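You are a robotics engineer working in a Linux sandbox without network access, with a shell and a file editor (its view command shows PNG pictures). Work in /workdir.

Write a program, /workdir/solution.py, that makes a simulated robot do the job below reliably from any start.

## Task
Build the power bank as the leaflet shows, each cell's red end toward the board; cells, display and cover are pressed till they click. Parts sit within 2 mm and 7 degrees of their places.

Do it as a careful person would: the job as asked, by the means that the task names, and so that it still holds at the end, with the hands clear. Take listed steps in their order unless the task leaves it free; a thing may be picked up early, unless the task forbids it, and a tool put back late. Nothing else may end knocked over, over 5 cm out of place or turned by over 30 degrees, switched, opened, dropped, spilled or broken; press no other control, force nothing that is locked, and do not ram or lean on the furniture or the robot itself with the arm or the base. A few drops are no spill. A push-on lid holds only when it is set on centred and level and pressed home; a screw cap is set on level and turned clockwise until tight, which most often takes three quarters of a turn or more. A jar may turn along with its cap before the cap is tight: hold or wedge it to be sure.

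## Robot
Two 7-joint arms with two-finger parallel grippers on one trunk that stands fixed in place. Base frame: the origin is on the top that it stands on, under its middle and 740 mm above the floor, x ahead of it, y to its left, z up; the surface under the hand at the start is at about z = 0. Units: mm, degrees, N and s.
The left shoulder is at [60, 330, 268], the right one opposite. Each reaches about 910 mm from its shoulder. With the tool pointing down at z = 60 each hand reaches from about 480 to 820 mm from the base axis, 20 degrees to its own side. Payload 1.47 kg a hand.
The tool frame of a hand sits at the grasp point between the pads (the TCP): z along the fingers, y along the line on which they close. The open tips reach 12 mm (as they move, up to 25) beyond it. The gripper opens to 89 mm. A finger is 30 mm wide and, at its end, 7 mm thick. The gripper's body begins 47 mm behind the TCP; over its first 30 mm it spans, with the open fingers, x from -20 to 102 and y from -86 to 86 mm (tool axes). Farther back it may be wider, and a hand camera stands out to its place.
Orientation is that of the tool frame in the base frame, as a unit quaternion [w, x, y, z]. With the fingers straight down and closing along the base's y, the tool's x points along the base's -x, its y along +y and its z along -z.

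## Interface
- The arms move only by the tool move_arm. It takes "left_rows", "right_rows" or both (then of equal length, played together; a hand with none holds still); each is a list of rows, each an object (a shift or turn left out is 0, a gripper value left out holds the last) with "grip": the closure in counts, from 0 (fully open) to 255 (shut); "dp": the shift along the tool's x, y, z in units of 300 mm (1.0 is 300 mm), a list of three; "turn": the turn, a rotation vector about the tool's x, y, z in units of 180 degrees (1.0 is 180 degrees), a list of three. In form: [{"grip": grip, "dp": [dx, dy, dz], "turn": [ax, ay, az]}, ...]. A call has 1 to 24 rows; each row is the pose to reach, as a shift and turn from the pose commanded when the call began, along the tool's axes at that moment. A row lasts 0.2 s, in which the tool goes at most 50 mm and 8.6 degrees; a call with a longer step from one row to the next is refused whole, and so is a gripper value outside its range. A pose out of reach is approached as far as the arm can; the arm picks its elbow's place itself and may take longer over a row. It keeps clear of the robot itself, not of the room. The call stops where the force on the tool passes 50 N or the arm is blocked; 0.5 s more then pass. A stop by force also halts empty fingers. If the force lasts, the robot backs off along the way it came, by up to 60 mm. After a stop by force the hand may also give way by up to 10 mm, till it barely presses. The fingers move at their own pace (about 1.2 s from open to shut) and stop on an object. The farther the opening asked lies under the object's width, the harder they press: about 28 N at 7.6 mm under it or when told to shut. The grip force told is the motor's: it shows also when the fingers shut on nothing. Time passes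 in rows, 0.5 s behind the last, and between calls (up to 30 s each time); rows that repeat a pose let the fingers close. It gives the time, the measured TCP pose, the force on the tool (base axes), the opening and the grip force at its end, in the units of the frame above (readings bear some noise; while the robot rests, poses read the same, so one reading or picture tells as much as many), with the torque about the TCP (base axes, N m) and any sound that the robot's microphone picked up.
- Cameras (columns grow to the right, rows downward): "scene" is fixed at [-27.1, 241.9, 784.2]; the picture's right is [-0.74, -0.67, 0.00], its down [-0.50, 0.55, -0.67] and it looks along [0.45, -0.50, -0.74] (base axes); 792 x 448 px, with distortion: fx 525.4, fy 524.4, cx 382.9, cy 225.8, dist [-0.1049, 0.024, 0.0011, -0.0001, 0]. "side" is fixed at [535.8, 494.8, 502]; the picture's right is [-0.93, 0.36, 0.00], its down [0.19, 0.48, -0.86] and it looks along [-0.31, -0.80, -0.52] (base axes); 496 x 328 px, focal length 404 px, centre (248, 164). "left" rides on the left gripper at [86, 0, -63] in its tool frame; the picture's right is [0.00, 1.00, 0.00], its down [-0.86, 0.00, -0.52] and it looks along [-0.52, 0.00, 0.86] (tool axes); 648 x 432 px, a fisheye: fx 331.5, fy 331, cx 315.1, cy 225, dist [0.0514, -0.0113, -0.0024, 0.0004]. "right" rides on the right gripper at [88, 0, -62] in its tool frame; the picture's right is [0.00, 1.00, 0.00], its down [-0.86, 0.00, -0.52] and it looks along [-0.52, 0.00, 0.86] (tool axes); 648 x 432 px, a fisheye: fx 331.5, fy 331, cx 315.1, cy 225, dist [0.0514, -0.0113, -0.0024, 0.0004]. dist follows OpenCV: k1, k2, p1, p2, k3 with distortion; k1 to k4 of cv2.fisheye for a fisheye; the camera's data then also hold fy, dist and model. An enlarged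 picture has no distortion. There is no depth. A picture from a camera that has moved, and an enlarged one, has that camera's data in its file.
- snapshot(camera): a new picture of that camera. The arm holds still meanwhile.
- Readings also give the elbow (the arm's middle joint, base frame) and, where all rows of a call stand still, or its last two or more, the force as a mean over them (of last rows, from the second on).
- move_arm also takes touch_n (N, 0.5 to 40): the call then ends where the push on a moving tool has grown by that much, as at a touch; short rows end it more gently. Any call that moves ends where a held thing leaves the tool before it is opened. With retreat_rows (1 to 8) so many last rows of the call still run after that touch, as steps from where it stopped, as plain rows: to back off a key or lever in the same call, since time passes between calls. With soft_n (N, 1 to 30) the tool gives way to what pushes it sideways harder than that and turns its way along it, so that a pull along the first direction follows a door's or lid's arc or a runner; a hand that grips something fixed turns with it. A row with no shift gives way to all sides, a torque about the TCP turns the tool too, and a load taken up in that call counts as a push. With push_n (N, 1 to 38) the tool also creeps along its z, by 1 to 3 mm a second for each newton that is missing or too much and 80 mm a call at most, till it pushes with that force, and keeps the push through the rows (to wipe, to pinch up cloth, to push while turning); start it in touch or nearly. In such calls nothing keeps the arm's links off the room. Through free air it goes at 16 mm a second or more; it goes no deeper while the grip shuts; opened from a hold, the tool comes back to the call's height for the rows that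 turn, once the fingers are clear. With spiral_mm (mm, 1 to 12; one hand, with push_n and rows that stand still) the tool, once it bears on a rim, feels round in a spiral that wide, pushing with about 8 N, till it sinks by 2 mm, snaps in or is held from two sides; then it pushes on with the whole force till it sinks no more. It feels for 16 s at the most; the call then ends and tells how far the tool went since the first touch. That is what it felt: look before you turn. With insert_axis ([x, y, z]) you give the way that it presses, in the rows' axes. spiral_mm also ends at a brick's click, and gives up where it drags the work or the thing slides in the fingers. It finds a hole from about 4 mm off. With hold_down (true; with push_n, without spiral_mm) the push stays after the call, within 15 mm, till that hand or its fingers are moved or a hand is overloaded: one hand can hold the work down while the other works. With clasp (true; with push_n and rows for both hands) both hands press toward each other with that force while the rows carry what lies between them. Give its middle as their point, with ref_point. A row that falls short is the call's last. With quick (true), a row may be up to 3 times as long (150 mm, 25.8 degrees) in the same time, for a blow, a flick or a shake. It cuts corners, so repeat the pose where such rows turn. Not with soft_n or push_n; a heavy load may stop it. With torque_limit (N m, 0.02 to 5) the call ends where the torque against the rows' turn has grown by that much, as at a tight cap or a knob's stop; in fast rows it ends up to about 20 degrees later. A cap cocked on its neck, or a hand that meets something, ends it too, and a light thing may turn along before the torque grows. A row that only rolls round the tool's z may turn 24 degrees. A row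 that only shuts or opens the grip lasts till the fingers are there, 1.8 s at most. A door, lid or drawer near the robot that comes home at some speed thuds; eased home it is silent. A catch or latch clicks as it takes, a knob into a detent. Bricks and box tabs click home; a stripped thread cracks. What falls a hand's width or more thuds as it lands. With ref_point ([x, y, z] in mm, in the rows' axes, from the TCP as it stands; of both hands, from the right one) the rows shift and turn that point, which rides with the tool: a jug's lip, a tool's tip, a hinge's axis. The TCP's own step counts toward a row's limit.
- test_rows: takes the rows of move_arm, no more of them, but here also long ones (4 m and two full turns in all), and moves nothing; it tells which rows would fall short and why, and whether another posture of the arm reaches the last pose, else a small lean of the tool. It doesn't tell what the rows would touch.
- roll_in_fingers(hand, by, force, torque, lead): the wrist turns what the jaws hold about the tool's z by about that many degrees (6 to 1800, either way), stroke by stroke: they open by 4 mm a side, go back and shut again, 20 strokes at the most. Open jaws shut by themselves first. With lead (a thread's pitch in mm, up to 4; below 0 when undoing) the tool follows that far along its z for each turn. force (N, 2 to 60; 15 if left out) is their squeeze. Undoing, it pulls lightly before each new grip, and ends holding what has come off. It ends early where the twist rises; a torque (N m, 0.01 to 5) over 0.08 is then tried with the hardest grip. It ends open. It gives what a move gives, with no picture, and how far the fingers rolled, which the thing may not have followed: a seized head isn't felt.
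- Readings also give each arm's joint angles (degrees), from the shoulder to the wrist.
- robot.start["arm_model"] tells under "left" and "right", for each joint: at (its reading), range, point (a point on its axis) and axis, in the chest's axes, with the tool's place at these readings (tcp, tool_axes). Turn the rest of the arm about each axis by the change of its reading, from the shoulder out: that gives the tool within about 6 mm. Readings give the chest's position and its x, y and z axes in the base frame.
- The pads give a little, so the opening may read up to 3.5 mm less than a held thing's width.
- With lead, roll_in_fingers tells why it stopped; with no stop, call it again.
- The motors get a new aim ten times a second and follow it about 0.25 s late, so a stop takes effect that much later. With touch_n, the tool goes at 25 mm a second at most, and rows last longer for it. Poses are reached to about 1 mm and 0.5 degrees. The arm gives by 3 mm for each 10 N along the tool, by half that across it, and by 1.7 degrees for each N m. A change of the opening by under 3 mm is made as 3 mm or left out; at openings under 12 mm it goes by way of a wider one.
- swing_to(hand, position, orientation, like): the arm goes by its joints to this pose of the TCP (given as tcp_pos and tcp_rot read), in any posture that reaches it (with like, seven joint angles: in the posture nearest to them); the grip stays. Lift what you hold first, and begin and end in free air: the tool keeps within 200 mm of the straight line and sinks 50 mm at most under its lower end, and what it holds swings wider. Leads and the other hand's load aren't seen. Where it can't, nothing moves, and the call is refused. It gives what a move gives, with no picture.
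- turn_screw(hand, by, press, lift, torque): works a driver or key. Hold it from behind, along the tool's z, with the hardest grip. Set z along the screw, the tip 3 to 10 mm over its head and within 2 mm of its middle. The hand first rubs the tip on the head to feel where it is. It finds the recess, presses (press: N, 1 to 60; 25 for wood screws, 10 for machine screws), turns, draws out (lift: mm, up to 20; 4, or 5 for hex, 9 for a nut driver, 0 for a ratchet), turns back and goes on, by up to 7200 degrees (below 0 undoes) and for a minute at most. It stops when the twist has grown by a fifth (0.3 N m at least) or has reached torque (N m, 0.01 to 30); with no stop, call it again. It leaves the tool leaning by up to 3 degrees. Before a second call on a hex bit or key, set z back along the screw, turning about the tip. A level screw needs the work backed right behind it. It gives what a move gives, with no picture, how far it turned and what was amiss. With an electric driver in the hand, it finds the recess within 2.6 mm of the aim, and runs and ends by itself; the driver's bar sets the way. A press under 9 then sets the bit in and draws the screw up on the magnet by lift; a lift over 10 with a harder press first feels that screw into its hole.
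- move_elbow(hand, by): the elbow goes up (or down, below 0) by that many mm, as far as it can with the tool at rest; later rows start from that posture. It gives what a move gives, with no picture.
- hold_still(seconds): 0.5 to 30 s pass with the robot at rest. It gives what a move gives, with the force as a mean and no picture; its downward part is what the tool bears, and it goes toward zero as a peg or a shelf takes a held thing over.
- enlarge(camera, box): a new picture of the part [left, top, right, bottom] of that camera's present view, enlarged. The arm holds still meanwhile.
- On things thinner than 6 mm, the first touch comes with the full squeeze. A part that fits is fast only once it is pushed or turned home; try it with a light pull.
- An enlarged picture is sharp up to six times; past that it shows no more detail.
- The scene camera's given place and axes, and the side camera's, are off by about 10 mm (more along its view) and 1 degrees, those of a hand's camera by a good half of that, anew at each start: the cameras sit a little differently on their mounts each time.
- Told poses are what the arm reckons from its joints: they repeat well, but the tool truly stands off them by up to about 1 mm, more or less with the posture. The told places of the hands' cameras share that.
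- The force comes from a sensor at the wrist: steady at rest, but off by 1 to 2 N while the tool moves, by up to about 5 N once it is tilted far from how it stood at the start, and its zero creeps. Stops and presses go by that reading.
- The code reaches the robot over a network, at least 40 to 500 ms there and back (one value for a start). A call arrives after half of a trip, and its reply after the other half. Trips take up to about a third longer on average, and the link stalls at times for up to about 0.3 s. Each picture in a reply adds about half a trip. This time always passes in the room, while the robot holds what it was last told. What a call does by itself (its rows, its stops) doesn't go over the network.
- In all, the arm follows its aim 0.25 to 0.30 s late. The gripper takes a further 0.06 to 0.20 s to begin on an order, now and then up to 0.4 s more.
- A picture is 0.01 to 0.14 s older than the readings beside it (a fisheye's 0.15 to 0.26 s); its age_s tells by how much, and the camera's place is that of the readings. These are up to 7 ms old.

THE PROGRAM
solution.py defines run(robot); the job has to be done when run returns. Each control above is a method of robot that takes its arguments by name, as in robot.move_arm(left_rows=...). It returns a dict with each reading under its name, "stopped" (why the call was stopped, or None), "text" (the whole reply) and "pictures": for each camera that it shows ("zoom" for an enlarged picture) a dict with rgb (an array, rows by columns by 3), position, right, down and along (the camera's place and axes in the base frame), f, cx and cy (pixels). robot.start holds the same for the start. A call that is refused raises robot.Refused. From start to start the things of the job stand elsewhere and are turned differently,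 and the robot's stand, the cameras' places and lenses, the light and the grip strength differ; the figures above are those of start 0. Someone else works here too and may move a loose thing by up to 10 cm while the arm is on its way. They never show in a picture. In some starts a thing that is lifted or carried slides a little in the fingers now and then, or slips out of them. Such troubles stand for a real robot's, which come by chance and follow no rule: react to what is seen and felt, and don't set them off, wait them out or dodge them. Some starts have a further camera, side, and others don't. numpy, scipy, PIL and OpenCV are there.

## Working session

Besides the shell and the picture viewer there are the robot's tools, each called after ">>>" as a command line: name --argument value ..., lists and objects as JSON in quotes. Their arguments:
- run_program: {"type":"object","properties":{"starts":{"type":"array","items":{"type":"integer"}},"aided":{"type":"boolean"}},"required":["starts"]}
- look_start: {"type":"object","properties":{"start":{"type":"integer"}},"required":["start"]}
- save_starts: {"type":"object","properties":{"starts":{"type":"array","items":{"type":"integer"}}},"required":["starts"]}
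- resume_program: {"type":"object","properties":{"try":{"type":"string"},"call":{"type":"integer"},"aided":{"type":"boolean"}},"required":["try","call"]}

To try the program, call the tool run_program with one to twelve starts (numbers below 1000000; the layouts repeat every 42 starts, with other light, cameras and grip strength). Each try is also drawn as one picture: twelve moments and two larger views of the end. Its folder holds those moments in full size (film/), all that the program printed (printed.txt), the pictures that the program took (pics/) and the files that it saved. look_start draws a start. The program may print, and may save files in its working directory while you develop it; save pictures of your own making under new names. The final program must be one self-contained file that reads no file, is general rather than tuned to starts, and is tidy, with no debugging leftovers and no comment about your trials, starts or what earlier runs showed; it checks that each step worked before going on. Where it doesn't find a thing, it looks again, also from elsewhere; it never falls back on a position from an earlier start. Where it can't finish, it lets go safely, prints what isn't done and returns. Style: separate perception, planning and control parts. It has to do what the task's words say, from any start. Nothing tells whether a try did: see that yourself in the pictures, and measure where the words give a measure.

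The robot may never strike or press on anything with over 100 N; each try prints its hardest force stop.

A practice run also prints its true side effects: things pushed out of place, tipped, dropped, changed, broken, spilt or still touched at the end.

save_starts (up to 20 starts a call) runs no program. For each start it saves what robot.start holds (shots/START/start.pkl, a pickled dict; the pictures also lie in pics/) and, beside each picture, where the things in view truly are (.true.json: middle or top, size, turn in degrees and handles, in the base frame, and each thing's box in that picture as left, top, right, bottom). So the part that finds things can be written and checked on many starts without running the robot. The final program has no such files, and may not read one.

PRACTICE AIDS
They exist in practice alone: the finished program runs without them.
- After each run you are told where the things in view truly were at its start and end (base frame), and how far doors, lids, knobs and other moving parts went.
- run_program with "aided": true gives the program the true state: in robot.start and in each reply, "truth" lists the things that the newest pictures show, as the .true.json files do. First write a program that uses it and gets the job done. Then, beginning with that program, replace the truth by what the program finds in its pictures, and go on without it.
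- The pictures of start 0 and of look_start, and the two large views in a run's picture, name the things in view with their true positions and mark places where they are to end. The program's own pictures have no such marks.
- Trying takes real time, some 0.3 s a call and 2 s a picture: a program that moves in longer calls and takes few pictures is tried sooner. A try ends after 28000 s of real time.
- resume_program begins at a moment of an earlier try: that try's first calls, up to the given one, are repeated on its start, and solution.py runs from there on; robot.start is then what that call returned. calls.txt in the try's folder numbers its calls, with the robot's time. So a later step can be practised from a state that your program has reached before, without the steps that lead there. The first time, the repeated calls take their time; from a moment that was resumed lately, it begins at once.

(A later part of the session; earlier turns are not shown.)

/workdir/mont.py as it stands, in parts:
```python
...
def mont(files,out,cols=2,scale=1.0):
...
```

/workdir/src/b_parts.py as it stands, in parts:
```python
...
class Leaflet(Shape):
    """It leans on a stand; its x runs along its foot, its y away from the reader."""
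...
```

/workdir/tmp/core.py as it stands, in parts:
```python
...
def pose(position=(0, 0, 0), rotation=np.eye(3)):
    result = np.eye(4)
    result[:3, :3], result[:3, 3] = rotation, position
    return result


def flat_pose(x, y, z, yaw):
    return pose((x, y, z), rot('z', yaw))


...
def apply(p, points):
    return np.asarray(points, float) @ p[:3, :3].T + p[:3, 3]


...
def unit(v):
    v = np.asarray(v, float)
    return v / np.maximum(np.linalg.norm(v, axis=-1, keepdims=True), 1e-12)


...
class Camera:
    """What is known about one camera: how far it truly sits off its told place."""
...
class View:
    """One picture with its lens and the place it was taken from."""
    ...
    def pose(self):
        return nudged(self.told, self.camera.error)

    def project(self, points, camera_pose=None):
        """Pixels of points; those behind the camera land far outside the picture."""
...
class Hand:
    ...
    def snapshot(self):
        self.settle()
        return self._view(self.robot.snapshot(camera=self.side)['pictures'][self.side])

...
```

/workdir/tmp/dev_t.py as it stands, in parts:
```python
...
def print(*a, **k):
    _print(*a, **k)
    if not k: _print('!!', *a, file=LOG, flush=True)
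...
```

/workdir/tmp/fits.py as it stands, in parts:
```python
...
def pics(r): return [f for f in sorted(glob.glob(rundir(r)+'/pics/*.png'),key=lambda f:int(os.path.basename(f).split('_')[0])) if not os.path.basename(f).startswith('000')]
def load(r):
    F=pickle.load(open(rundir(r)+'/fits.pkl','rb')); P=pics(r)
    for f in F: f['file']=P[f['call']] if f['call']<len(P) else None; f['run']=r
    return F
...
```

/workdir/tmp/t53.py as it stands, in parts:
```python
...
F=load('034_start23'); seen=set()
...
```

View /workdir/runs/041_start59/film.png

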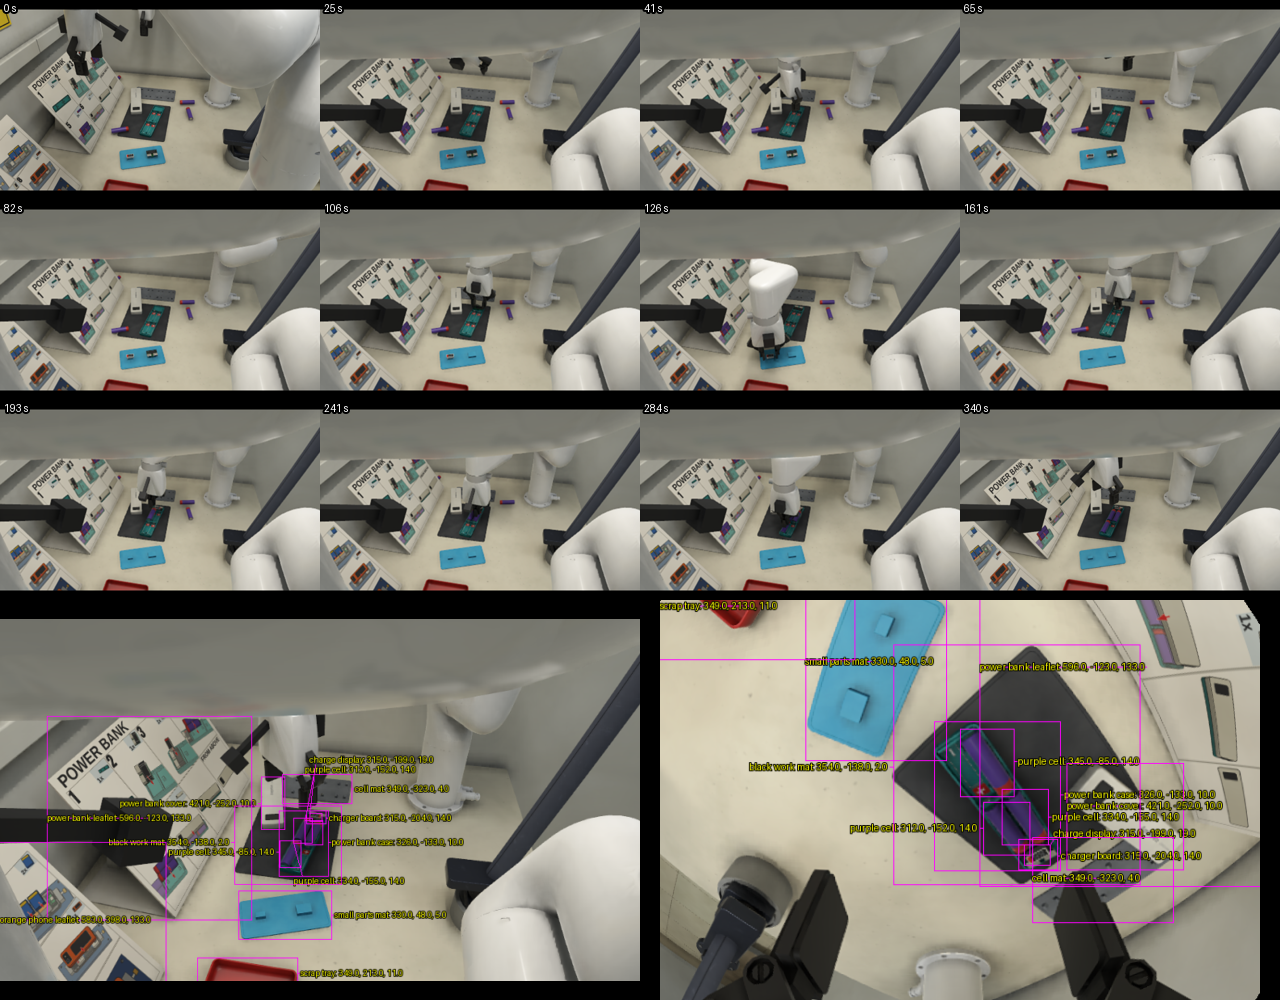

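```bash
cd /workdir && sed -n 378,400p runs/041_start59/log.txt | cut -c1-190; sed -n 400,470p runs/041_start59/log.txt | grep -v "fit p" | cut -c1-160 | head -50; ls runs/041_start59/pics | sed -n 58,68p; cat mont.py
```

```text
> plan cell(557.1 -402.0 9.2 | 0.0 0.0 79.9)
< plan 0.0s None
> shift cell(557.1 -402.0 9.2 | 0.0 0.0 79.9)
> plan cell(557.1 -402.0 9.2 | 0.0 0.0 79.9)
< plan 1.9s cost 65 open 49.4 swing False (555.0 -413.8 29.6 | -180.0 0.0 109.9)
  #209 move_arm 1 {} grip 113 [344.5 -87.8  65.7] w 49.7 F [ 0.  -0.2 -0.3]    
  #210 move_arm 10 {}  [ 359.8 -279.7   86. ] w 49.7 F [-0.2  0.2 -0.4]   [-12 -18  23 161  12  37  79] 
  #211 move_arm 10 {}  [ 360.5 -280.5   84.5] w 49.7 F [ 0.3  0.  -0.1]   [ -1 -17  12 161   5  36  14] 
  #212 move_arm 10 {}  [ 359.6 -279.5   84.5] w 49.7 F [0.2 0.3 0.1]   [ 10 -17   0 161   0  36 -51] 
  #213 move_arm 10 {}  [ 433.8 -330.8   84.6] w 49.7 F [-0.1  0.  -0.1]   [  15   -4  -15  148   -1   36 -109] 
  #214 move_arm 5 {}  [ 554.2 -413.9   84.3] w 49.7 F [-0.4  0.1  0.2]    
  #215 hold_still 0 {}  [ 553.9 -413.7   84.8] w 49.7 F [-0.6  0.2  0.2]    
  fit p60 refit cell span 3 q 0.82 n 171 (556.9 -402.8 8.7 | 0.0 -0.0 80.0) d [-0.8  0.  -0.5 -0.  -0.   0.1]
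  fit p60 refit cell span 3 q 0.82 n 171 (556.8 -402.6 9.2 | -0.0 -0.7 80.2) d [-0.6  0.1 -0.  -0.  -0.7  0.3]
> plan cell(556.9 -402.8 8.7 | 0.0 -0.0 80.0)
< plan 0.7s cost 60 open 49.4 swing False (556.9 -402.8 29.2 | 180.0 -0.0 110.0)
  #217 move_arm 4 {}  [ 557.2 -402.7   51.3] w 49.7 F [-0.1  0.   0.2]    
  #218 move_arm 9 {'touch_n': 4.0}  [ 556.7 -402.9   28.6] w 49.7 F [0.1 0.2 0.1]   [   6   25  -15  121   10   35 -125] 
  #219 move_arm 1 {} grip 228 [ 556.9 -403.1   28.7] w 9.7 F [0.  0.3 0. ]    
  #220 move_arm 1 {} grip 113 [ 556.9 -403.    28.7] w 49.7 F [0.1 0.2 0. ]    
!! cell: the fingers shut at 10 mm, not on the cell
  #221 move_arm 5 {}  [ 556.6 -402.5   64.4] w 49.7 F [0.  0.3 0.3]    
> review
> review
  #222 move_arm 1 {} grip 0 [ 557.  -402.6   64.1] w 88.3 F [-0.1 -0.2  0. ]    
  #223 move_arm 2 {}  [ 555.5 -392.   109.4] w 88.3 F [-0.1 -0.2  0. ]    
  #224 hold_still 0 {}  [ 556.  -391.8  109.3] w 88.3 F [ 0.2 -0.3  0. ]    
> sweep
  snapshot p62 (556.0 -391.8 109.3 | 179.6 -0.1 96.6)
< sweep 0.7s leaflet 0.71 (597.1 -138.5 0.0 | 0.0 0.0 -90.5)
< review 1.2s 
  #228 move_arm 10 {}  [ 450.8 -219.5  301.3] w 88.3 F [-0.2  0.   0.3]   [ 22 -14  -5 120  -1  74 -28] 
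  #229 move_arm 7 {}  [299.8 -89.6 300.8] w 88.3 F [-0.5  0.3  0.2]    
> sweep
  #230 hold_still 0 {}  [300.2 -89.9 300.7] w 88.3 F [-0.4  0.3  0.1]    
  snapshot p64 (300.2 -89.9 300.7 | -179.8 0.2 45.0)
< sweep 0.9s leaflet 0.71 (597.1 -138.5 0.0 | 0.0 0.0 -90.5)
> review
< review 0.9s 
> fetch cell
> plan cell(640.3 -475.0 8.9 | -0.0 0.0 -28.8)
< plan 0.1s None
> shift cell(640.3 -475.0 8.9 | -0.0 0.0 -28.8)
> plan cell(640.3 -475.0 8.9 | -0.0 0.0 -28.8)
< plan 0.7s None
< shift 0.7s 
> plan cell(640.3 -475.0 8.9 | -0.0 0.0 -28.8)
< plan 0.7s None
!! cell: there is no way to take the cell
> review
< review 0.8s 
> fetch cell
> plan cell(640.3 -475.0 8.9 | -0.0 0.0 -28.8)
< plan 0.1s None
> shift cell(640.3 -475.0 8.9 | -0.0 0.0 -28.8)
> plan cell(640.3 -475.0 8.9 | -0.0 0.0 -28.8)
< plan 0.6s None
< shift 0.7s 
> plan cell(640.3 -475.0 8.9 | -0.0 0.0 -28.8)
< plan 0.7s None
!! cell: there is no way to take the cell
> review
< review 0.9s 
> fetch cell
> plan cell(640.3 -475.0 8.9 | -0.0 0.0 -28.8)
< plan 0.1s None
> shift cell(640.3 -475.0 8.9 | -0.0 0.0 -28.8)
> plan cell(640.3 -475.0 8.9 | -0.0 0.0 -28.8)
< plan 0.7s None
< shift 0.7s 
> plan cell(640.3 -475.0 8.9 | -0.0 0.0 -28.8)
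< plan 0.6s None
!! cell: there is no way to take the cell
071_zoom.png
078_zoom.json
078_zoom.png
090_zoom.json
090_zoom.png
091_zoom.json
091_zoom.png
095_zoom.json
095_zoom.png
096_zoom.json
096_zoom.png
import sys,cv2,numpy as np
def mont(files,out,cols=2,scale=1.0):
    ims=[cv2.imread(f) if isinstance(f,str) else f for f in files]
    ims=[cv2.resize(i,None,fx=scale,fy=scale,interpolation=cv2.INTER_AREA if scale<1 else cv2.INTER_CUBIC) for i in ims]
    h=max(i.shape[0] for i in ims); w=max(i.shape[1] for i in ims)
    rows=(len(ims)+cols-1)//cols
    M=np.zeros((rows*h,cols*w,3),np.uint8)
    for k,i in enumerate(ims):
        r,c=divmod(k,cols); M[r*h:r*h+i.shape[0],c*w:c*w+i.shape[1]]=i
    cv2.imwrite(out,M)
if __name__=='__main__':
    mont(sys.argv[4:],sys.argv[1],int(sys.argv[2]),float(sys.argv[3]))
```

```bash
cd /workdir && cat tmp/fits.py | head -30; python3 tmp/fits.py full 041_start59 60 61; ls runs/041_start59/film; cat src/g_plan.py | sed -n 1,135p
```

```text
import sys; sys.path.insert(0,'.'); sys.path.insert(0,'tmp')
from full import *
import pickle,glob,os
from mont import mont
np.set_printoptions(precision=2,suppress=True,linewidth=200)
SHP={s.name:s for s in (CASE,BOARD,DISPLAY,CELL,COVER)}
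def rundir(r): return glob.glob('runs/%s*'%r)[0] if not os.path.isdir(r) else r
def pics(r): return [f for f in sorted(glob.glob(rundir(r)+'/pics/*.png'),key=lambda f:int(os.path.basename(f).split('_')[0])) if not os.path.basename(f).startswith('000')]
def load(r):
    F=pickle.load(open(rundir(r)+'/fits.pkl','rb')); P=pics(r)
    for f in F: f['file']=P[f['call']] if f['call']<len(P) else None; f['run']=r
    return F
def shape_of(f): return (*Board.fallen,*Display.fallen)[f.get('variant2',f.get('variant'))] if f.get('variant',4)<4 or f.get('variant2',6)<6 else Case([(SHP[n],p) for n,p in f.get('content',())]) if f['shape']=='case' else SHP[f['shape']]
def view(f):
    cam=Camera(); cam.error=f['error']; v=View(dict(f['meta'],rgb=cv2.imread(f['file'])[...,::-1]),cam); v.blockers=list(f['blockers']); return v
def draw(v,sh,pl,size=480,gamma=0.7,crop=1.2):
    im=(255*(v.rgb[...,::-1]/255.)**gamma).astype(np.uint8).copy()
    u=np.clip(v.project(apply(pl,sh.outline())),0,v.size); c=(u.min(0)+u.max(0))/2; h=max((u.max(0)-u.min(0)).max()/2*crop,20)
    if not crop: c=v.size/2; h=v.size.max()/2
    k=size/(2*h); M=np.array([[k,0,size/2-k*c[0]],[0,k,size/2-k*c[1]]]); im=cv2.warpAffine(im,M,(size,size),flags=cv2.INTER_CUBIC)
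    e,px,n=visible_edges(v,sh,pl); m=match_edges(v,sh,pl,1.6*sh.tolerance); tol=sh.tolerance*max(3.6,v.pixels_per_mm(pl[:3,3])); ok={tuple(p) for p in m.points[np.abs(m.gaps(pl))<tol]} if len(m.points) else set()
    for p,q in zip(px,e.points): cv2.circle(im,tuple(np.round((p*k+M[:,2])*16).astype(int).tolist()),14,(0,255,0) if tuple(q) in ok else (0,255,255),-1,cv2.LINE_AA,4)
    return im
def label(im,t): cv2.putText(im,t,(4,16),0,0.5,(255,255,255),3); cv2.putText(im,t,(4,16),0,0.5,(0,0,0),1); return im
if __name__=='__main__':
    ims=[]; crop=1.2
    for a in sys.argv[1:]:
        if a=='full': crop=0; continue
        if '_' in a: F=load(a); continue
        fs=[f for f in F if f['call']==int(a)]
00_0s.png
01_25s.png
02_41s.png
03_65s.png
04_82s.png
05_106s.png
06_126s.png
07_161s.png
08_193s.png
09_241s.png
10_284s.png
11_340s.png

    def follow(self, angles, paths, slack=0.0):
        """The postures along paths of tool poses (path, step, 4, 4), and which paths the arm can keep to."""
        postures, kept = np.empty((*paths.shape[:2], 7)), np.ones(len(paths), bool)
        angles = np.broadcast_to(angles, (len(paths), 7))
        for index in range(paths.shape[1]):
            after, gaps = self.step(self.step(angles, paths[:, index])[0], paths[:, index])
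            kept &= (gaps < 7 + slack) & (np.abs(after - angles).max(axis=1) < 22 + slack)
            postures[:, index] = angles = after
        return postures, kept


def spheres_along(a, b, radius, count):
    return np.c_[np.linspace(a, b, count), np.full(count, radius)]


# Spheres round the links, by link, from the shoulder with all joints at zero.
LINK_SPHERES = {0: spheres_along((0, 0, -250), (0, 0, 0), 54, 7),
                1: np.r_[spheres_along((0, 65, 0), (0, 65, 130), 52, 4), [(0, 0, 170, 50)]],
                2: spheres_along((10, 0, 220), (52, 0, 293), 52, 2),
                3: np.r_[spheres_along((52, -70, 293), (0, -65, 370), 52, 2), [(-25, -20, 430, 52)]],
                4: [(-25, 0, 500, 46), (-25, -35, 570, 44), (-25, -35, 635, 42)],
                5: [(-25, 0, 635, 42), (-63, 0, 645, 46), (-101, 0, 635, 46), (-101, 0, 690, 42)]}
DOWN = np.diag([-1.0, 1.0, -1.0])
OPEN = 89.0
CARRY = 22.0           # how far over its place a part is lifted or brought
APPROACH = (37, 22)    # how far before a grip the hand lines up with it, and begins to feel its way


def tip_reach(width):
    """How far the finger tips reach beyond the TCP; they swing on an arc."""
    return np.sqrt(55 ** 2 - (width / 2 - 9) ** 2) - 30.05


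def hand_spheres(width):
    """Points on the fingers and spheres round the rest of the hand, in the tool frame."""
    half, tip = width / 2, tip_reach(width)
    one_side = [(x, half + y, tip + z, 0) for x in np.linspace(-15, 15, 5) for y, z in ((0, 0), (7, 0))]
    one_side += [(x, half + y, tip - z, 0) for z, thickness in ((5.5, 10), (11, 13), (17, 13), (23, 13))
                 for x in (-15, 15) for y in (0, thickness)]
    one_side += [(x, half + 13, tip - z, 0) for x, z in ((0, 11), (-15, 30), (0, 30), (15, 30))]
    one_side += [(0, half + 17, tip - 48, 17), (0, 39 + 0.37 * width, -36 - 0.33 * width, 18),
                 (0, 24, -72, 33), (0, 10, -115, 39), (95, 11, -66, 15)]
    middle = [(0, 0, -172, 55), (-40, 0, -94, 26), (-40, 0, -112, 26), (94, 0, -83, 24), (62, 0, -105, 20)]
    return np.r_[one_side, np.multiply(one_side, (1, -1, 1, 1)), middle]


def course_of(tool):
    """A tool pose as position, heading and lean (about the base's x and y), which blend well."""
    axis = np.cross((0, 0, -1), tool[:3, 2])
    lean = unit(axis) * np.degrees(np.arctan2(np.linalg.norm(axis), -tool[2, 2]))
    return np.r_[tool[:3, 3], yaw_of(rotvec(-lean) @ tool[:3, :3] @ DOWN), lean[:2]]


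def poses_of(courses):
    courses = np.atleast_2d(courses)
    result = np.tile(np.eye(4), (len(courses), 1, 1))
    result[:, :3, :3] = rotvec(courses[:, [4, 5, 3]] * (1, 1, 0)) @ rotvec(courses[:, [3]] * (0, 0, 1)) @ DOWN
    result[:, :3, 3] = courses[:, :3]
    return result


def path_through(courses, stride=30.0, turn=7.0):
    """Tool poses, one a row, from the first course through the others."""
    steps = [courses[0]]
    for a, b in zip(courses[:-1], courses[1:]):
        count = max(np.linalg.norm((b - a)[:3]) / stride, np.linalg.norm((b - a)[3:]) / turn)
        steps.extend(np.linspace(a, b, int(np.ceil(count - 1e-3)) + 1)[1:])
    return poses_of(np.array(steps))


def courses_through(*tools):
    """The courses of tool poses, each reached from the last by the shorter turn."""
    courses = np.array([course_of(tool) for tool in tools])
    courses[:, 3] = np.unwrap(courses[:, 3], period=360)
    return courses


def straight_path(start, goal, stride=30.0):
    return path_through(courses_through(start, goal), stride)


@dataclass(eq=False)
class Load:
    """What moves with the tool: the fingers' opening and perhaps a part, placed in the tool frame."""
    width: float
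    shape: Shape = None
    place: np.ndarray = None

    def spheres(self):
        points = np.zeros((0, 3)) if self.shape is None else apply(self.place, self.shape.outline())
        return np.r_[hand_spheres(self.width), np.c_[points, np.zeros(len(points))]]


class Room:
    """The bench with its walls, the robot's own stand, the resting arm and the leaflet."""
    SIDE_WALL = -500.0

    def __init__(self, own_base, other_base):
        self.own_base, self.other_base = own_base[:2], other_base[:2]
        self.leaflet = None

    def gap(self, points):
        """Distance of points from all that stands fast, but for the table top and the arm in use."""
        x, y, z = np.moveaxis(points, -1, 0)
        gaps = [y - self.SIDE_WALL - 3,
                np.maximum(np.hypot(x, y) - 62, z - 80),
                box_distance(points, np.eye(4), (-92, -36, 72), (92, 36, 122)),
                segment_distance(points, (0, 0, 110), (-170, 0, 820)) - 28,
                np.linalg.norm(points[..., :2] - self.other_base, axis=-1) - 125,
                np.maximum(self.other_base[1] - 45 - y, 320 - z)]
        if self.leaflet is None:
            return np.min([*gaps, np.maximum(415 - x, 415 - x + (z - 10) * 0.73) * 0.8, 575 - x], axis=0)
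        back_wall = self.leaflet.pose[0, 3] + Leaflet.high[1] - 45 * (z > 240)
        return np.min([*gaps, self.leaflet.gap(points) - 4, back_wall - x], axis=0)

    def base_gap(self, points):
        """Distance of points from the flange of the arm in use."""
        return np.maximum(np.linalg.norm(points[..., :2] - self.own_base, axis=-1) - 68, points[..., 2] - 18)

    def guard_gap(self, points):
        """Distance of points from the room that the arm keeps free round its own foot."""
        return segment_distance(points - np.r_[self.own_base, 0], (16.5, 0, 57), (16.5, 0, 81)) - 71


@dataclass
class Move:
    """One move of a plan: through free air, or straight."""
    goal: np.ndarray
    load: Load
    things: tuple = ()
    free: bool = False


@dataclass
```

View /workdir/tmp/a.png

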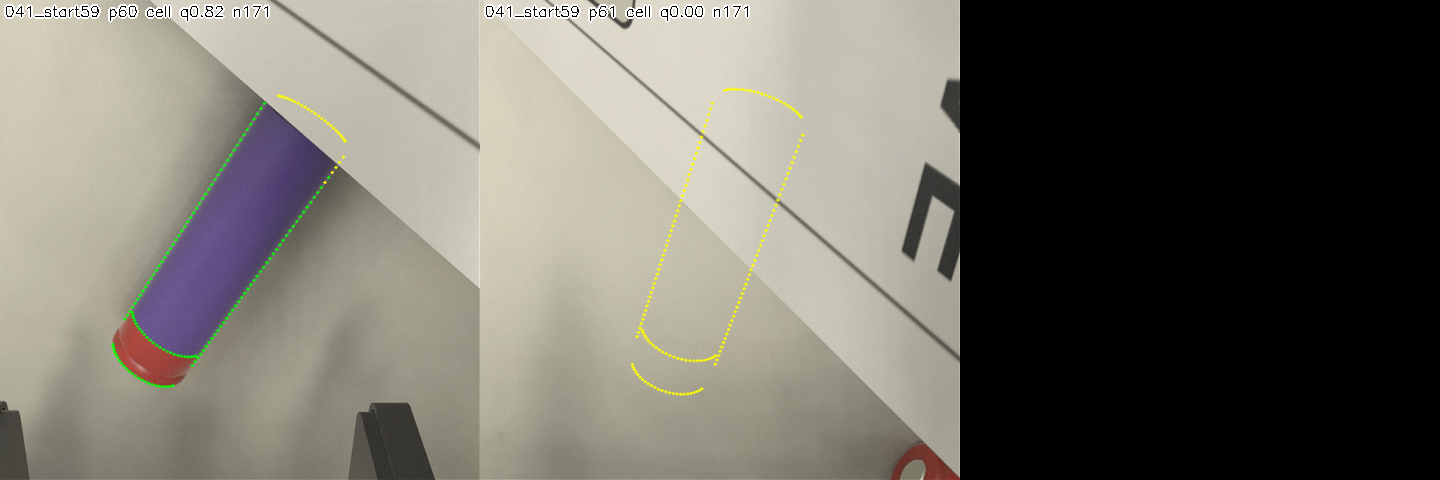

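```bash
cd /workdir && sed -n 135,315p src/g_plan.py
```

```text
@dataclass
class Beginning:
    """The posture from which a plan begins, and whether the arm has to swing into it first."""
    angles: np.ndarray
    tool: np.ndarray
    swing: bool = False


class Planner:
    """Finds ways on which the arm, the hand and what it holds stay clear of everything."""
    HUB = np.array([335.0, -50.0, 100.0])
    VIAS = ((330, -150), (360, -280), (270, -120), (420, -400), (450, -220))
    SWIVELS = (15, -20, 50, -55, 85)
    JOINT_MARGINS = (7, 7, 7, 4, 7, 7, 8)

    def __init__(self, arm, room):
        self.arm, self.room = arm, room
        self.owners = np.array([link for link, group in LINK_SPHERES.items() for _ in group])
        spheres = np.concatenate(list(LINK_SPHERES.values()))
        self.centres, self.radii = spheres[:, :3] + arm.shoulder, spheres[:, 3]
        # At the hub the arm can change its posture while the hand stays nearly in place.
        hub = poses_of(np.r_[self.HUB, 180 + self.bearing(self.HUB), 0, 0])
        self.hub = hub[0]
        self.hub_postures = [arm.solve(self.seeds(hub, swivel), hub)[0][0] for swivel in self.SWIVELS]

    def bearing(self, points):
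        away = np.asarray(points)[..., :2] - self.arm.shoulder[:2]
        return np.degrees(np.arctan2(away[..., 1], away[..., 0]))

    # ---- clearances; each is a margin that must not fall below zero

    def hand_margins(self, tools, load, things):
        """Margins of the hand's spheres at tool poses (..., 4, 4), and their places."""
        spheres = load.spheres()
        points = spheres[:, :3] @ np.swapaxes(tools[..., :3, :3], -1, -2) + tools[..., None, :3, 3]
        gaps = np.minimum(self.room.gap(points), self.room.base_gap(points))
        hand = np.arange(len(spheres)) < len(hand_spheres(load.width))
        gaps = np.where(hand, np.minimum(gaps, self.room.guard_gap(points)), gaps)
        low = hand & (points[..., 2] - spheres[:, 3] < 60)
        if low.any():
            near = points[low]
            gaps[low] = np.min([gaps[low], near[:, 2] - 1.2, *(thing.gap(near) - 0.8 for thing in things)], axis=0)
        return gaps - spheres[:, 3] + 8 * ~hand, points

    def margins(self, postures, load, things, slack=0.0):
        """Margins of the hand, the links and the joints in postures (n, 7); the hand gets little of the slack."""
        links = self.arm.links(postures)
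        hand, points = self.hand_margins(links[:, 6] @ self.arm.tool, load, things)
        moved = links[:, self.owners]
        centres = np.einsum('nsab,sb->nsa', moved[..., :3, :3], self.centres) + moved[..., :3, 3]
        walls = (self.room.gap(centres) - self.radii - np.where(self.owners <= 3, 22, 8))[:, self.owners > 0]
        inner, outer = self.owners <= 1, self.owners >= 4
        ends = np.concatenate([points, centres[:, outer]], axis=1)
        sizes = np.r_[load.spheres()[:, 3] + 12, self.radii[outer] + np.where(self.owners[outer] == 4, 28, 12)]
        own = np.min([np.linalg.norm(ends - centre[:, None], axis=-1) - radius for centre, radius
                      in zip(centres[:, inner].swapaxes(0, 1), self.radii[inner])], axis=0) - sizes
        joints = np.minimum(postures - self.arm.limits[:, 0], self.arm.limits[:, 1] - postures) - self.JOINT_MARGINS
        # With the upper arm upright and the elbow bent sideways, the arm's choice can't be foreseen.
        singular = np.hypot(postures[:, [1]], np.abs(postures[:, [2]]) - 90) - 16
        return np.concatenate([hand + slack / 4, *(part + slack for part in (walls, own, joints, singular))], axis=1)

    def first_clear(self, angles, paths, load, things=(), slack=0.0):
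        """The first of the paths that is clear and the posture at its end, or None.

        A margin that is short already at the start must not grow shorter."""
        length = max(map(len, paths))
        padded = np.array([path[np.minimum(np.arange(length), len(path) - 1)] for path in paths])
        postures, kept = self.arm.follow(angles, padded, slack)
        kept &= self.arm.room_to_limits(postures).min(axis=1) > 0
        for path, along in zip(itertools.compress(paths, kept), postures[kept]):
            margins = self.margins(along[:len(path)], load, things, slack)
            if np.all(margins >= np.minimum(margins[0], 0) - 0.5):
                return path, along[-1]
        return None

    # ---- ways through free air

    def lifted(self, tool, load, height):
        spheres = load.spheres()
        lowest = np.min(apply(tool, spheres[:, :3])[:, 2] - spheres[:, 3])
        return course_of(raised(tool, max(0.0, height - lowest)))

    def way(self, angles, start, goal, load, things, slack=0.0):
        """A clear path to the goal: up, across (straight or by the middle of the bench), down."""
        height = max([32.0, *(thing.top + 9 for thing in things)])
        begin, end = course_of(start), course_of(goal)
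        a, b = self.lifted(start, load, height), self.lifted(goal, load, height)
        # Where the arm has no room to rise straight up, it rises away from its foot or toward the hub.
        asides = (0, 0), 45 * unit(a[:2] - self.arm.shoulder[:2]), 45 * unit(self.HUB[:2] - a[:2])
        rise = self.first_clear(angles, [path_through([begin, a + np.r_[aside, 0, 0, 0, 0]]) for aside in asides],
                                load, things, slack)
        if rise is None:
            return None
        a[:2] = rise[0][-1, :2, 3]
        short = wrap(b[3] - a[3])
        direct, detours = [], [[] for _ in self.VIAS]
        for turn in (short, short - np.copysign(360, short)):
            b[3] = end[3] = a[3] + turn
            direct.append([begin, a, b.copy(), end.copy()])
            for paths, via in zip(detours, self.VIAS):
                for turned, leaned in itertools.product(((0.5, 0.5), (0, 1), (1, 1), (0, 0)), (0, 1)):
                    middle = [np.r_[via, max(a[2], b[2]), a[3] + share * turn, leaned * near[4:]]
                              for share, near in zip(turned, (a, b))]
                    paths.append([begin, a, *middle, b.copy(), end.copy()])
        for group in (direct, *detours):
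            paths = [self.kept_high(path_through(courses), load, height, start, goal) for courses in group]
            found = self.first_clear(angles, paths, load, things, slack)
            if found:
                return found
        return None

    @staticmethod
    def kept_high(path, load, height, start, goal):
        """The path raised wherever a turn of the hand would dip its load, but for over its two ends."""
        spheres = load.spheres()
        lowest = np.min(path[:, 2, :3] @ spheres[:, :3].T + path[:, 2, 3:] - spheres[:, 3], axis=1)
        away = np.min([np.abs(path - end)[:, :2].max(axis=(1, 2)) for end in (start, goal)], axis=0) > 1e-3
        path[:, 2, 3] += away * np.maximum(height - lowest, 0)
        return path

    def path_for(self, angles, start, move, slack=0.0):
        if move.free:
            return self.way(angles, start, move.goal, move.load, move.things, slack)
        return self.first_clear(angles, [straight_path(start, move.goal, 12.0)], move.load, move.things, slack)

    def rehearse(self, angles, start, moves, slack=0.0):
        """The posture after these moves, made one after the other; None if the arm can't make them."""
        for move in moves:
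            found = self.path_for(angles, start, move, slack)
            if found is None:
                return None
            angles, start = found[1], move.goal
        return angles

    # ---- postures

    def seeds(self, tools, swivel):
        """Rough postures for tool poses, with the elbow swung round by so much."""
        bearing = self.bearing(tools[:, :3, 3])
        heading = np.degrees(np.arctan2(-tools[:, 1, 0], -tools[:, 0, 0]))
        angles = np.tile([0.0, 0, swivel, 130, 0, 50, 0], (len(tools), 1))
        angles[:, 0], angles[:, 6] = bearing - swivel, wrap(180 + bearing - heading)
        return angles * self.arm.signs

    def reachable(self, tools, load):
        """For each tool pose and swivel: whether a clear posture reaches it."""
        result = np.zeros((len(tools), len(self.SWIVELS)), bool)
        for index, swivel in enumerate(self.SWIVELS):
            angles, reached = self.arm.solve(self.seeds(tools, swivel), tools)
            result[:, index] = reached & (self.margins(angles, load, ()).min(axis=1) >= 0)
        return result

    def in_reach(self, tools, load):
        """Those of the tool poses that a clear posture reaches."""
        tools = np.reshape(tools, (-1, 4, 4))
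        return tools[self.reachable(tools, load).any(axis=1)] if len(tools) else tools

    def way_out(self, here, move, slack):
        """A posture with the elbow swung round and the tool a little higher, from which a move can be made."""
        tool = raised(here.tool, 30)
        seeds = here.angles + np.outer((30, -30, 55, -55), (-1, 0, 1, 0, 0, 0, 0)) * self.arm.signs
        for angles in itertools.compress(*self.arm.solve(seeds, tool)):
            margins = self.margins(np.linspace(here.angles, angles, 15), move.load, move.things, slack)
            if (20 < np.abs(angles - here.angles).max() < 90 and np.all(margins >= np.minimum(margins[0], 0) - 0.5)
                    and self.path_for(angles, tool, move)):
                return Beginning(angles, tool, True)
        return None

    def beginnings(self, here, swivels):
        """Where a plan may begin: as the arm stands, or at the hub in one of the given swivels."""
        return [here, *(Beginning(angles, self.hub, True) for angles in itertools.compress(self.hub_postures, swivels))]

    def first_possible(self, here, moves):
        """The beginning and the index of the first of these moves that can be made, else None."""
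        swivels = [self.reachable(move.goal[None], move.load)[0] for move in moves]
        for stay in (True, False):
            for index, move in enumerate(moves):
                for begin in self.beginnings(here, swivels[index]) if swivels[index].any() else ():
                    if begin.swing != stay and self.path_for(begin.angles, begin.tool, move):
                        return begin, index
        return None
```

```bash
cd /workdir && cat > tmp/leaf1.py <<'E'
import sys; sys.path.insert(0,'.'); sys.path.insert(0,'tmp')
from fits import *
import json
r='041_start59'; F=load(r); P=pics(r)
err=F[-1]['error']
def anyview(k):
    j=json.load(open(P[k].replace('.png','.json'))); cam=Camera(); cam.error=err
    return View(dict(j,rgb=cv2.imread(P[k])[...,::-1]),cam)
ims=[]
for k in (60,61,62,64):
    v=anyview(k); im=v.rgb[...,::-1].copy()
    for (x,y,a),col in (((601,-142,-91),(0,0,255)),((596,-123,-92),(255,0,0))):
        pl=flat_pose(x,y,0,a)@Leaflet.SHEET
        for sx in (-210,210):
            pts=apply(pl,[(sx,t,0) for t in np.linspace(0,328,100)])
            for u in v.project(pts): cv2.circle(im,tuple(np.round(u).astype(int).tolist()),1,col,-1)
        for u in v.project(apply(pl,[(t,0,0) for t in np.linspace(-210,210,100)])): cv2.circle(im,tuple(np.round(u).astype(int).tolist()),1,col,-1)
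    ims.append(cv2.resize(im,(int(im.shape[1]*432/im.shape[0]),432)))
mont(ims,'tmp/a.png',2)
E
python3 tmp/leaf1.py; python3 -c "
import json,glob
for f in glob.glob('/workdir/shots/17/*/*right*.true.json')+glob.glob('/workdir/shots/17/*right*.true.json'):
    j=json.load(open(f)); print([t for t in (j if isinstance(j,list) else j.get('things',j)) if 'leaflet' in str(t)][:1])
" | cut -c1-400
```

```text
[{'name': 'power bank leaflet', 'centre': [601.0, -142.0, 133.0], 'size': [420.0, 193.0, 265.0], 'yaw': -91.0, 'tilt': 0, 'foot_top_z': [0.0, 265.0], 'box': [247, 183, 663, 477]}]
```

View /workdir/tmp/a.png

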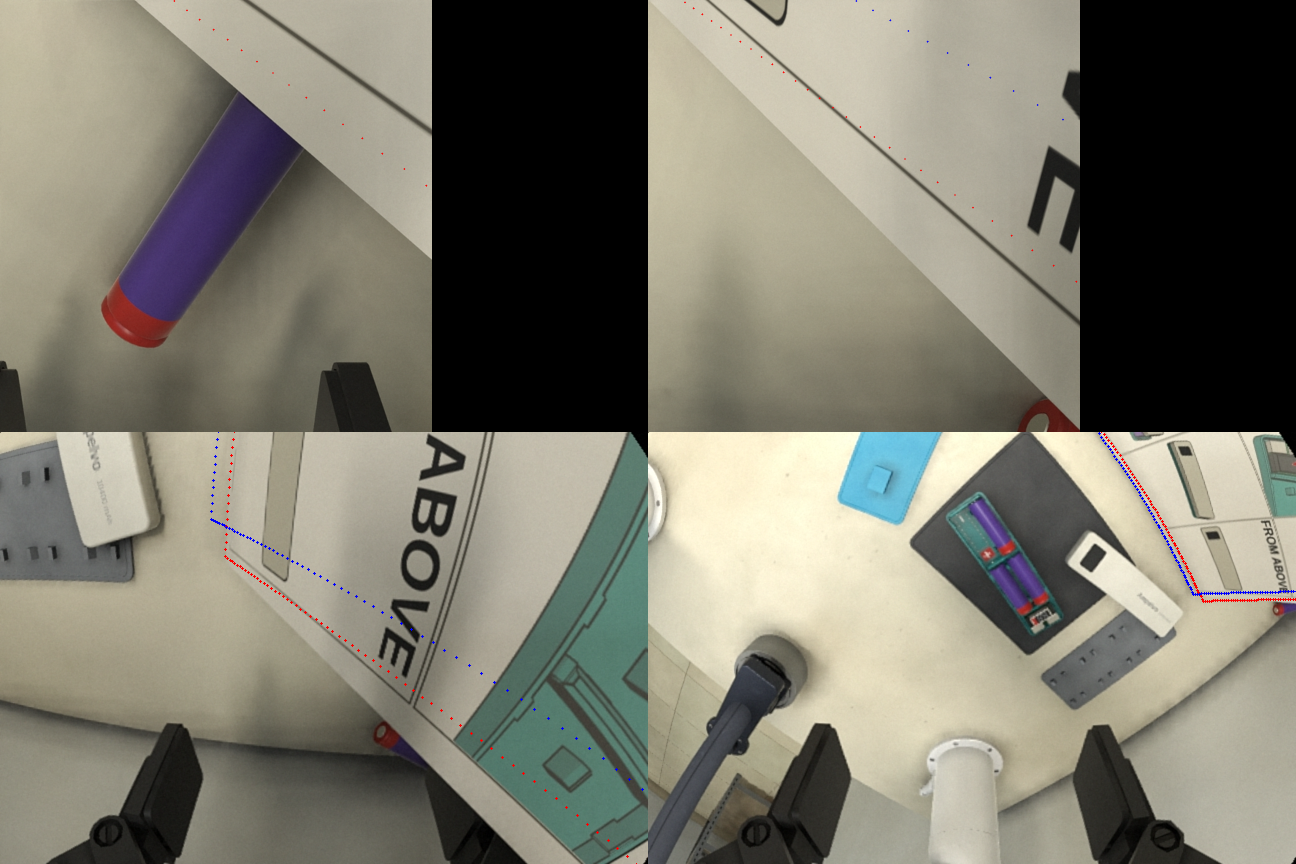

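```bash
cd /workdir && sed -n 212,232p runs/041_start59/calls.txt | cut -c1-150; cp solution.py tmp/sol_e64.py; cat > solution.py <<'E'
import numpy as np
def run(robot):
    def show(tag):
        r = robot.snapshot(camera='right')
        print(tag, r['right_tcp_pos'], r['right_width'], [(t['name'][:12], t['centre'], t['yaw']) for t in r.get('truth', []) if ('cell' in t['name'] and t['centre'][0] > 500) or 'bank leaflet' in t['name']])
    show('begin')
    for g in (135, 160, 185, 228):
        robot.move_arm(right_rows=[{'grip': g}]); show(g)
E
```

```text
212 297.0 s move_arm
213 299.8 s move_arm
214 301.5 s move_arm
215 302.6 s hold_still
216 302.7 s enlarge
217 305.1 s move_arm
218 307.7 s move_arm
219 309.3 s move_arm
220 310.8 s move_arm
221 312.4 s move_arm
222 314.1 s move_arm
223 315.5 s move_arm
224 316.6 s hold_still
225 316.7 s enlarge
226 317.0 s snapshot
227 317.4 s enlarge
228 321.1 s move_arm
229 323.2 s move_arm
230 324.3 s hold_still
231 324.4 s snapshot
232 325.0 s enlarge
```

>>> resume_program --try "041_start59" --call 218 --aided true

```text
start 59: the program crashed; ended at 308 s after 1 calls; force stops 0; side effects: none; picture: runs/042_start59/film.png
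truly, at the start (base frame, mm): power bank case middle [325.0, -134.0, 10.0], turned 81.0 degrees; charger board middle [298.0, 36.0, 14.0], turned -70.0 degrees; purple cell middle [437.0, -56.0, 12.0], turned 22.0 degrees; purple cell middle [197.0, -276.0, 9.0], turned -168.0 degrees; purple cell middle [183.0, -200.0, 9.0], turned 104.0 degrees; purple cell middle [557.0, -402.0, 9.0], turned 80.0 degrees; charge display middle [368.0, 61.0, 14.0], turned -70.0 degrees; power bank cover middle [421.0, -252.0, 10.0], turned -76.0 degrees; cell mat middle [349.0, -323.0, 4.0], turned -90.0 degrees; power bank leaflet middle [601.0, -142.0, 133.0], turned -91.0 degrees; small parts mat middle [330.0, 48.0, 5.0], turned -70.0 degrees; black work mat middle [354.0, -138.0, 2.0], turned -90.0 degrees; scrap tray middle [349.0, 213.0, 11.0], turned -90.0 degrees
truly, at the end (base frame, mm): power bank case middle [326.0, -133.0, 10.0], turned 81.0 degrees; charger board middle [315.0, -204.0, 14.0], turned 81.0 degrees; purple cell middle [334.0, -155.0, 14.0], turned 81.0 degrees; purple cell middle [345.0, -85.0, 14.0], turned 81.0 degrees; purple cell middle [312.0, -152.0, 14.0], turned 81.0 degrees; purple cell middle [640.0, -475.0, 9.0], turned -29.0 degrees; charge display middle [315.0, -199.0, 19.0], turned 82.0 degrees; power bank cover middle [421.0, -252.0, 10.0], turned -76.0 degrees; cell mat middle [349.0, -323.0, 4.0], turned -90.0 degrees; power bank leaflet middle [601.0, -142.0, 133.0], turned -91.0 degrees; black work mat middle [354.0, -138.0, 2.0], turned -90.0 degrees; phone cover middle [319.0, 398.0, 29.0], turned -90.0 degrees; orange phone leaflet middle [583.0, 398.0, 133.0], turned -90.0 degrees; blue battery middle [379.0, 590.0,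 14.0], turned -90.0 degrees; green parts mat middle [339.0, 590.0, 5.0], turned -90.0 degrees
Traceback (most recent call last):
  File "solution.py", line 6, in run
    show('begin')
    ~~~~^^^^^^^^^
  File "solution.py", line 5, in show
    print(tag, r['right_tcp_pos'], r['right_width'], [(t['name'][:12], t['centre'], t['yaw']) for t in r.get('truth', []) if ('cell' in t['name'] and t['centre'][0] > 500) or 'bank leaflet' in t['name']])
               ~^^^^^^^^^^^^^^^^^
KeyError: 'right_tcp_pos'
```

```bash
cd /workdir && printf 'def run(robot):\n    print(robot.start["right_tcp_pos"])\n' > solution.py
```

```text
(no output)
```

>>> resume_program --try "041_start59" --call 217 --aided true

```text
start 59: the program ran to its end; ended at 305 s after 0 calls; force stops 0; side effects: none; picture: runs/043_start59/film.png
truly, at the start (base frame, mm): power bank case middle [325.0, -134.0, 10.0], turned 81.0 degrees; charger board middle [298.0, 36.0, 14.0], turned -70.0 degrees; purple cell middle [437.0, -56.0, 12.0], turned 22.0 degrees; purple cell middle [197.0, -276.0, 9.0], turned -168.0 degrees; purple cell middle [183.0, -200.0, 9.0], turned 104.0 degrees; purple cell middle [557.0, -402.0, 9.0], turned 80.0 degrees; charge display middle [368.0, 61.0, 14.0], turned -70.0 degrees; power bank cover middle [421.0, -252.0, 10.0], turned -76.0 degrees; cell mat middle [349.0, -323.0, 4.0], turned -90.0 degrees; power bank leaflet middle [601.0, -142.0, 133.0], turned -91.0 degrees; small parts mat middle [330.0, 48.0, 5.0], turned -70.0 degrees; black work mat middle [354.0, -138.0, 2.0], turned -90.0 degrees; scrap tray middle [349.0, 213.0, 11.0], turned -90.0 degrees
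truly, at the end (base frame, mm): power bank case middle [326.0, -133.0, 10.0], turned 81.0 degrees; charger board middle [315.0, -204.0, 14.0], turned 81.0 degrees; purple cell middle [334.0, -155.0, 14.0], turned 81.0 degrees; purple cell middle [345.0, -85.0, 14.0], turned 81.0 degrees; purple cell middle [312.0, -152.0, 14.0], turned 81.0 degrees; purple cell middle [639.0, -475.0, 9.0], turned -29.0 degrees; charge display middle [315.0, -199.0, 19.0], turned 82.0 degrees; power bank cover middle [421.0, -252.0, 10.0], turned -76.0 degrees; cell mat middle [349.0, -323.0, 4.0], turned -90.0 degrees; power bank leaflet middle [601.0, -142.0, 133.0], turned -91.0 degrees; black work mat middle [354.0, -138.0, 2.0], turned -90.0 degrees; phone cover middle [319.0, 398.0, 29.0], turned -90.0 degrees; orange phone leaflet middle [583.0, 398.0, 133.0], turned -90.0 degrees; blue battery middle [379.0, 590.0, 14.0], turned -90.0 degrees; green parts mat middle [339.0, 590.0, 5.0], turned -90.0 degrees
[557.3, -402.7, 51.2]
```

```bash
cd /workdir && cp tmp/sol_e64.py solution.py && cat > tmp/leaf2.py <<'E'
import sys; sys.path.insert(0,'.'); sys.path.insert(0,'tmp')
from fits import *
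import json
r='041_start59'; F=load(r); P=pics(r)
err=F[-1]['error']
def anyview(k):
    j=json.load(open(P[k].replace('.png','.json'))); cam=Camera(); cam.error=err
    return View(dict(j,rgb=cv2.imread(P[k])[...,::-1]),cam)
ks=[k for k in range(len(P)) if 'right' in P[k] and k<63]
print(ks)
ims=[]
for k in [ks[1],ks[-3],ks[-2],ks[-1]]:
    v=anyview(k); im=cv2.resize(v.rgb[...,::-1].copy(),None,fx=1.1,fy=1.1)
    for depth,col in ((193,(0,0,255)),(134,(255,0,0))):
        up=unit((0,depth,265)); L=np.hypot(depth,265)
        pl=flat_pose(601,-142,0,-91)@pose((0,-96.5,0),np.c_[(1,0,0),up,np.cross((1,0,0),up)])
        pts=[(sx,t,0) for t in np.linspace(0,L,60) for sx in (-210,210)]+[(t,y,0) for t in np.linspace(-210,210,60) for y in (0,L)]
        for u in v.project(apply(pl,pts))*1.1: cv2.circle(im,tuple(np.round(u).astype(int).tolist()),1,col,-1)
    ims.append(im)
mont(ims,'tmp/a.png',2)
E
python3 tmp/leaf2.py
```

```text
[0, 2, 12, 22, 62]
```

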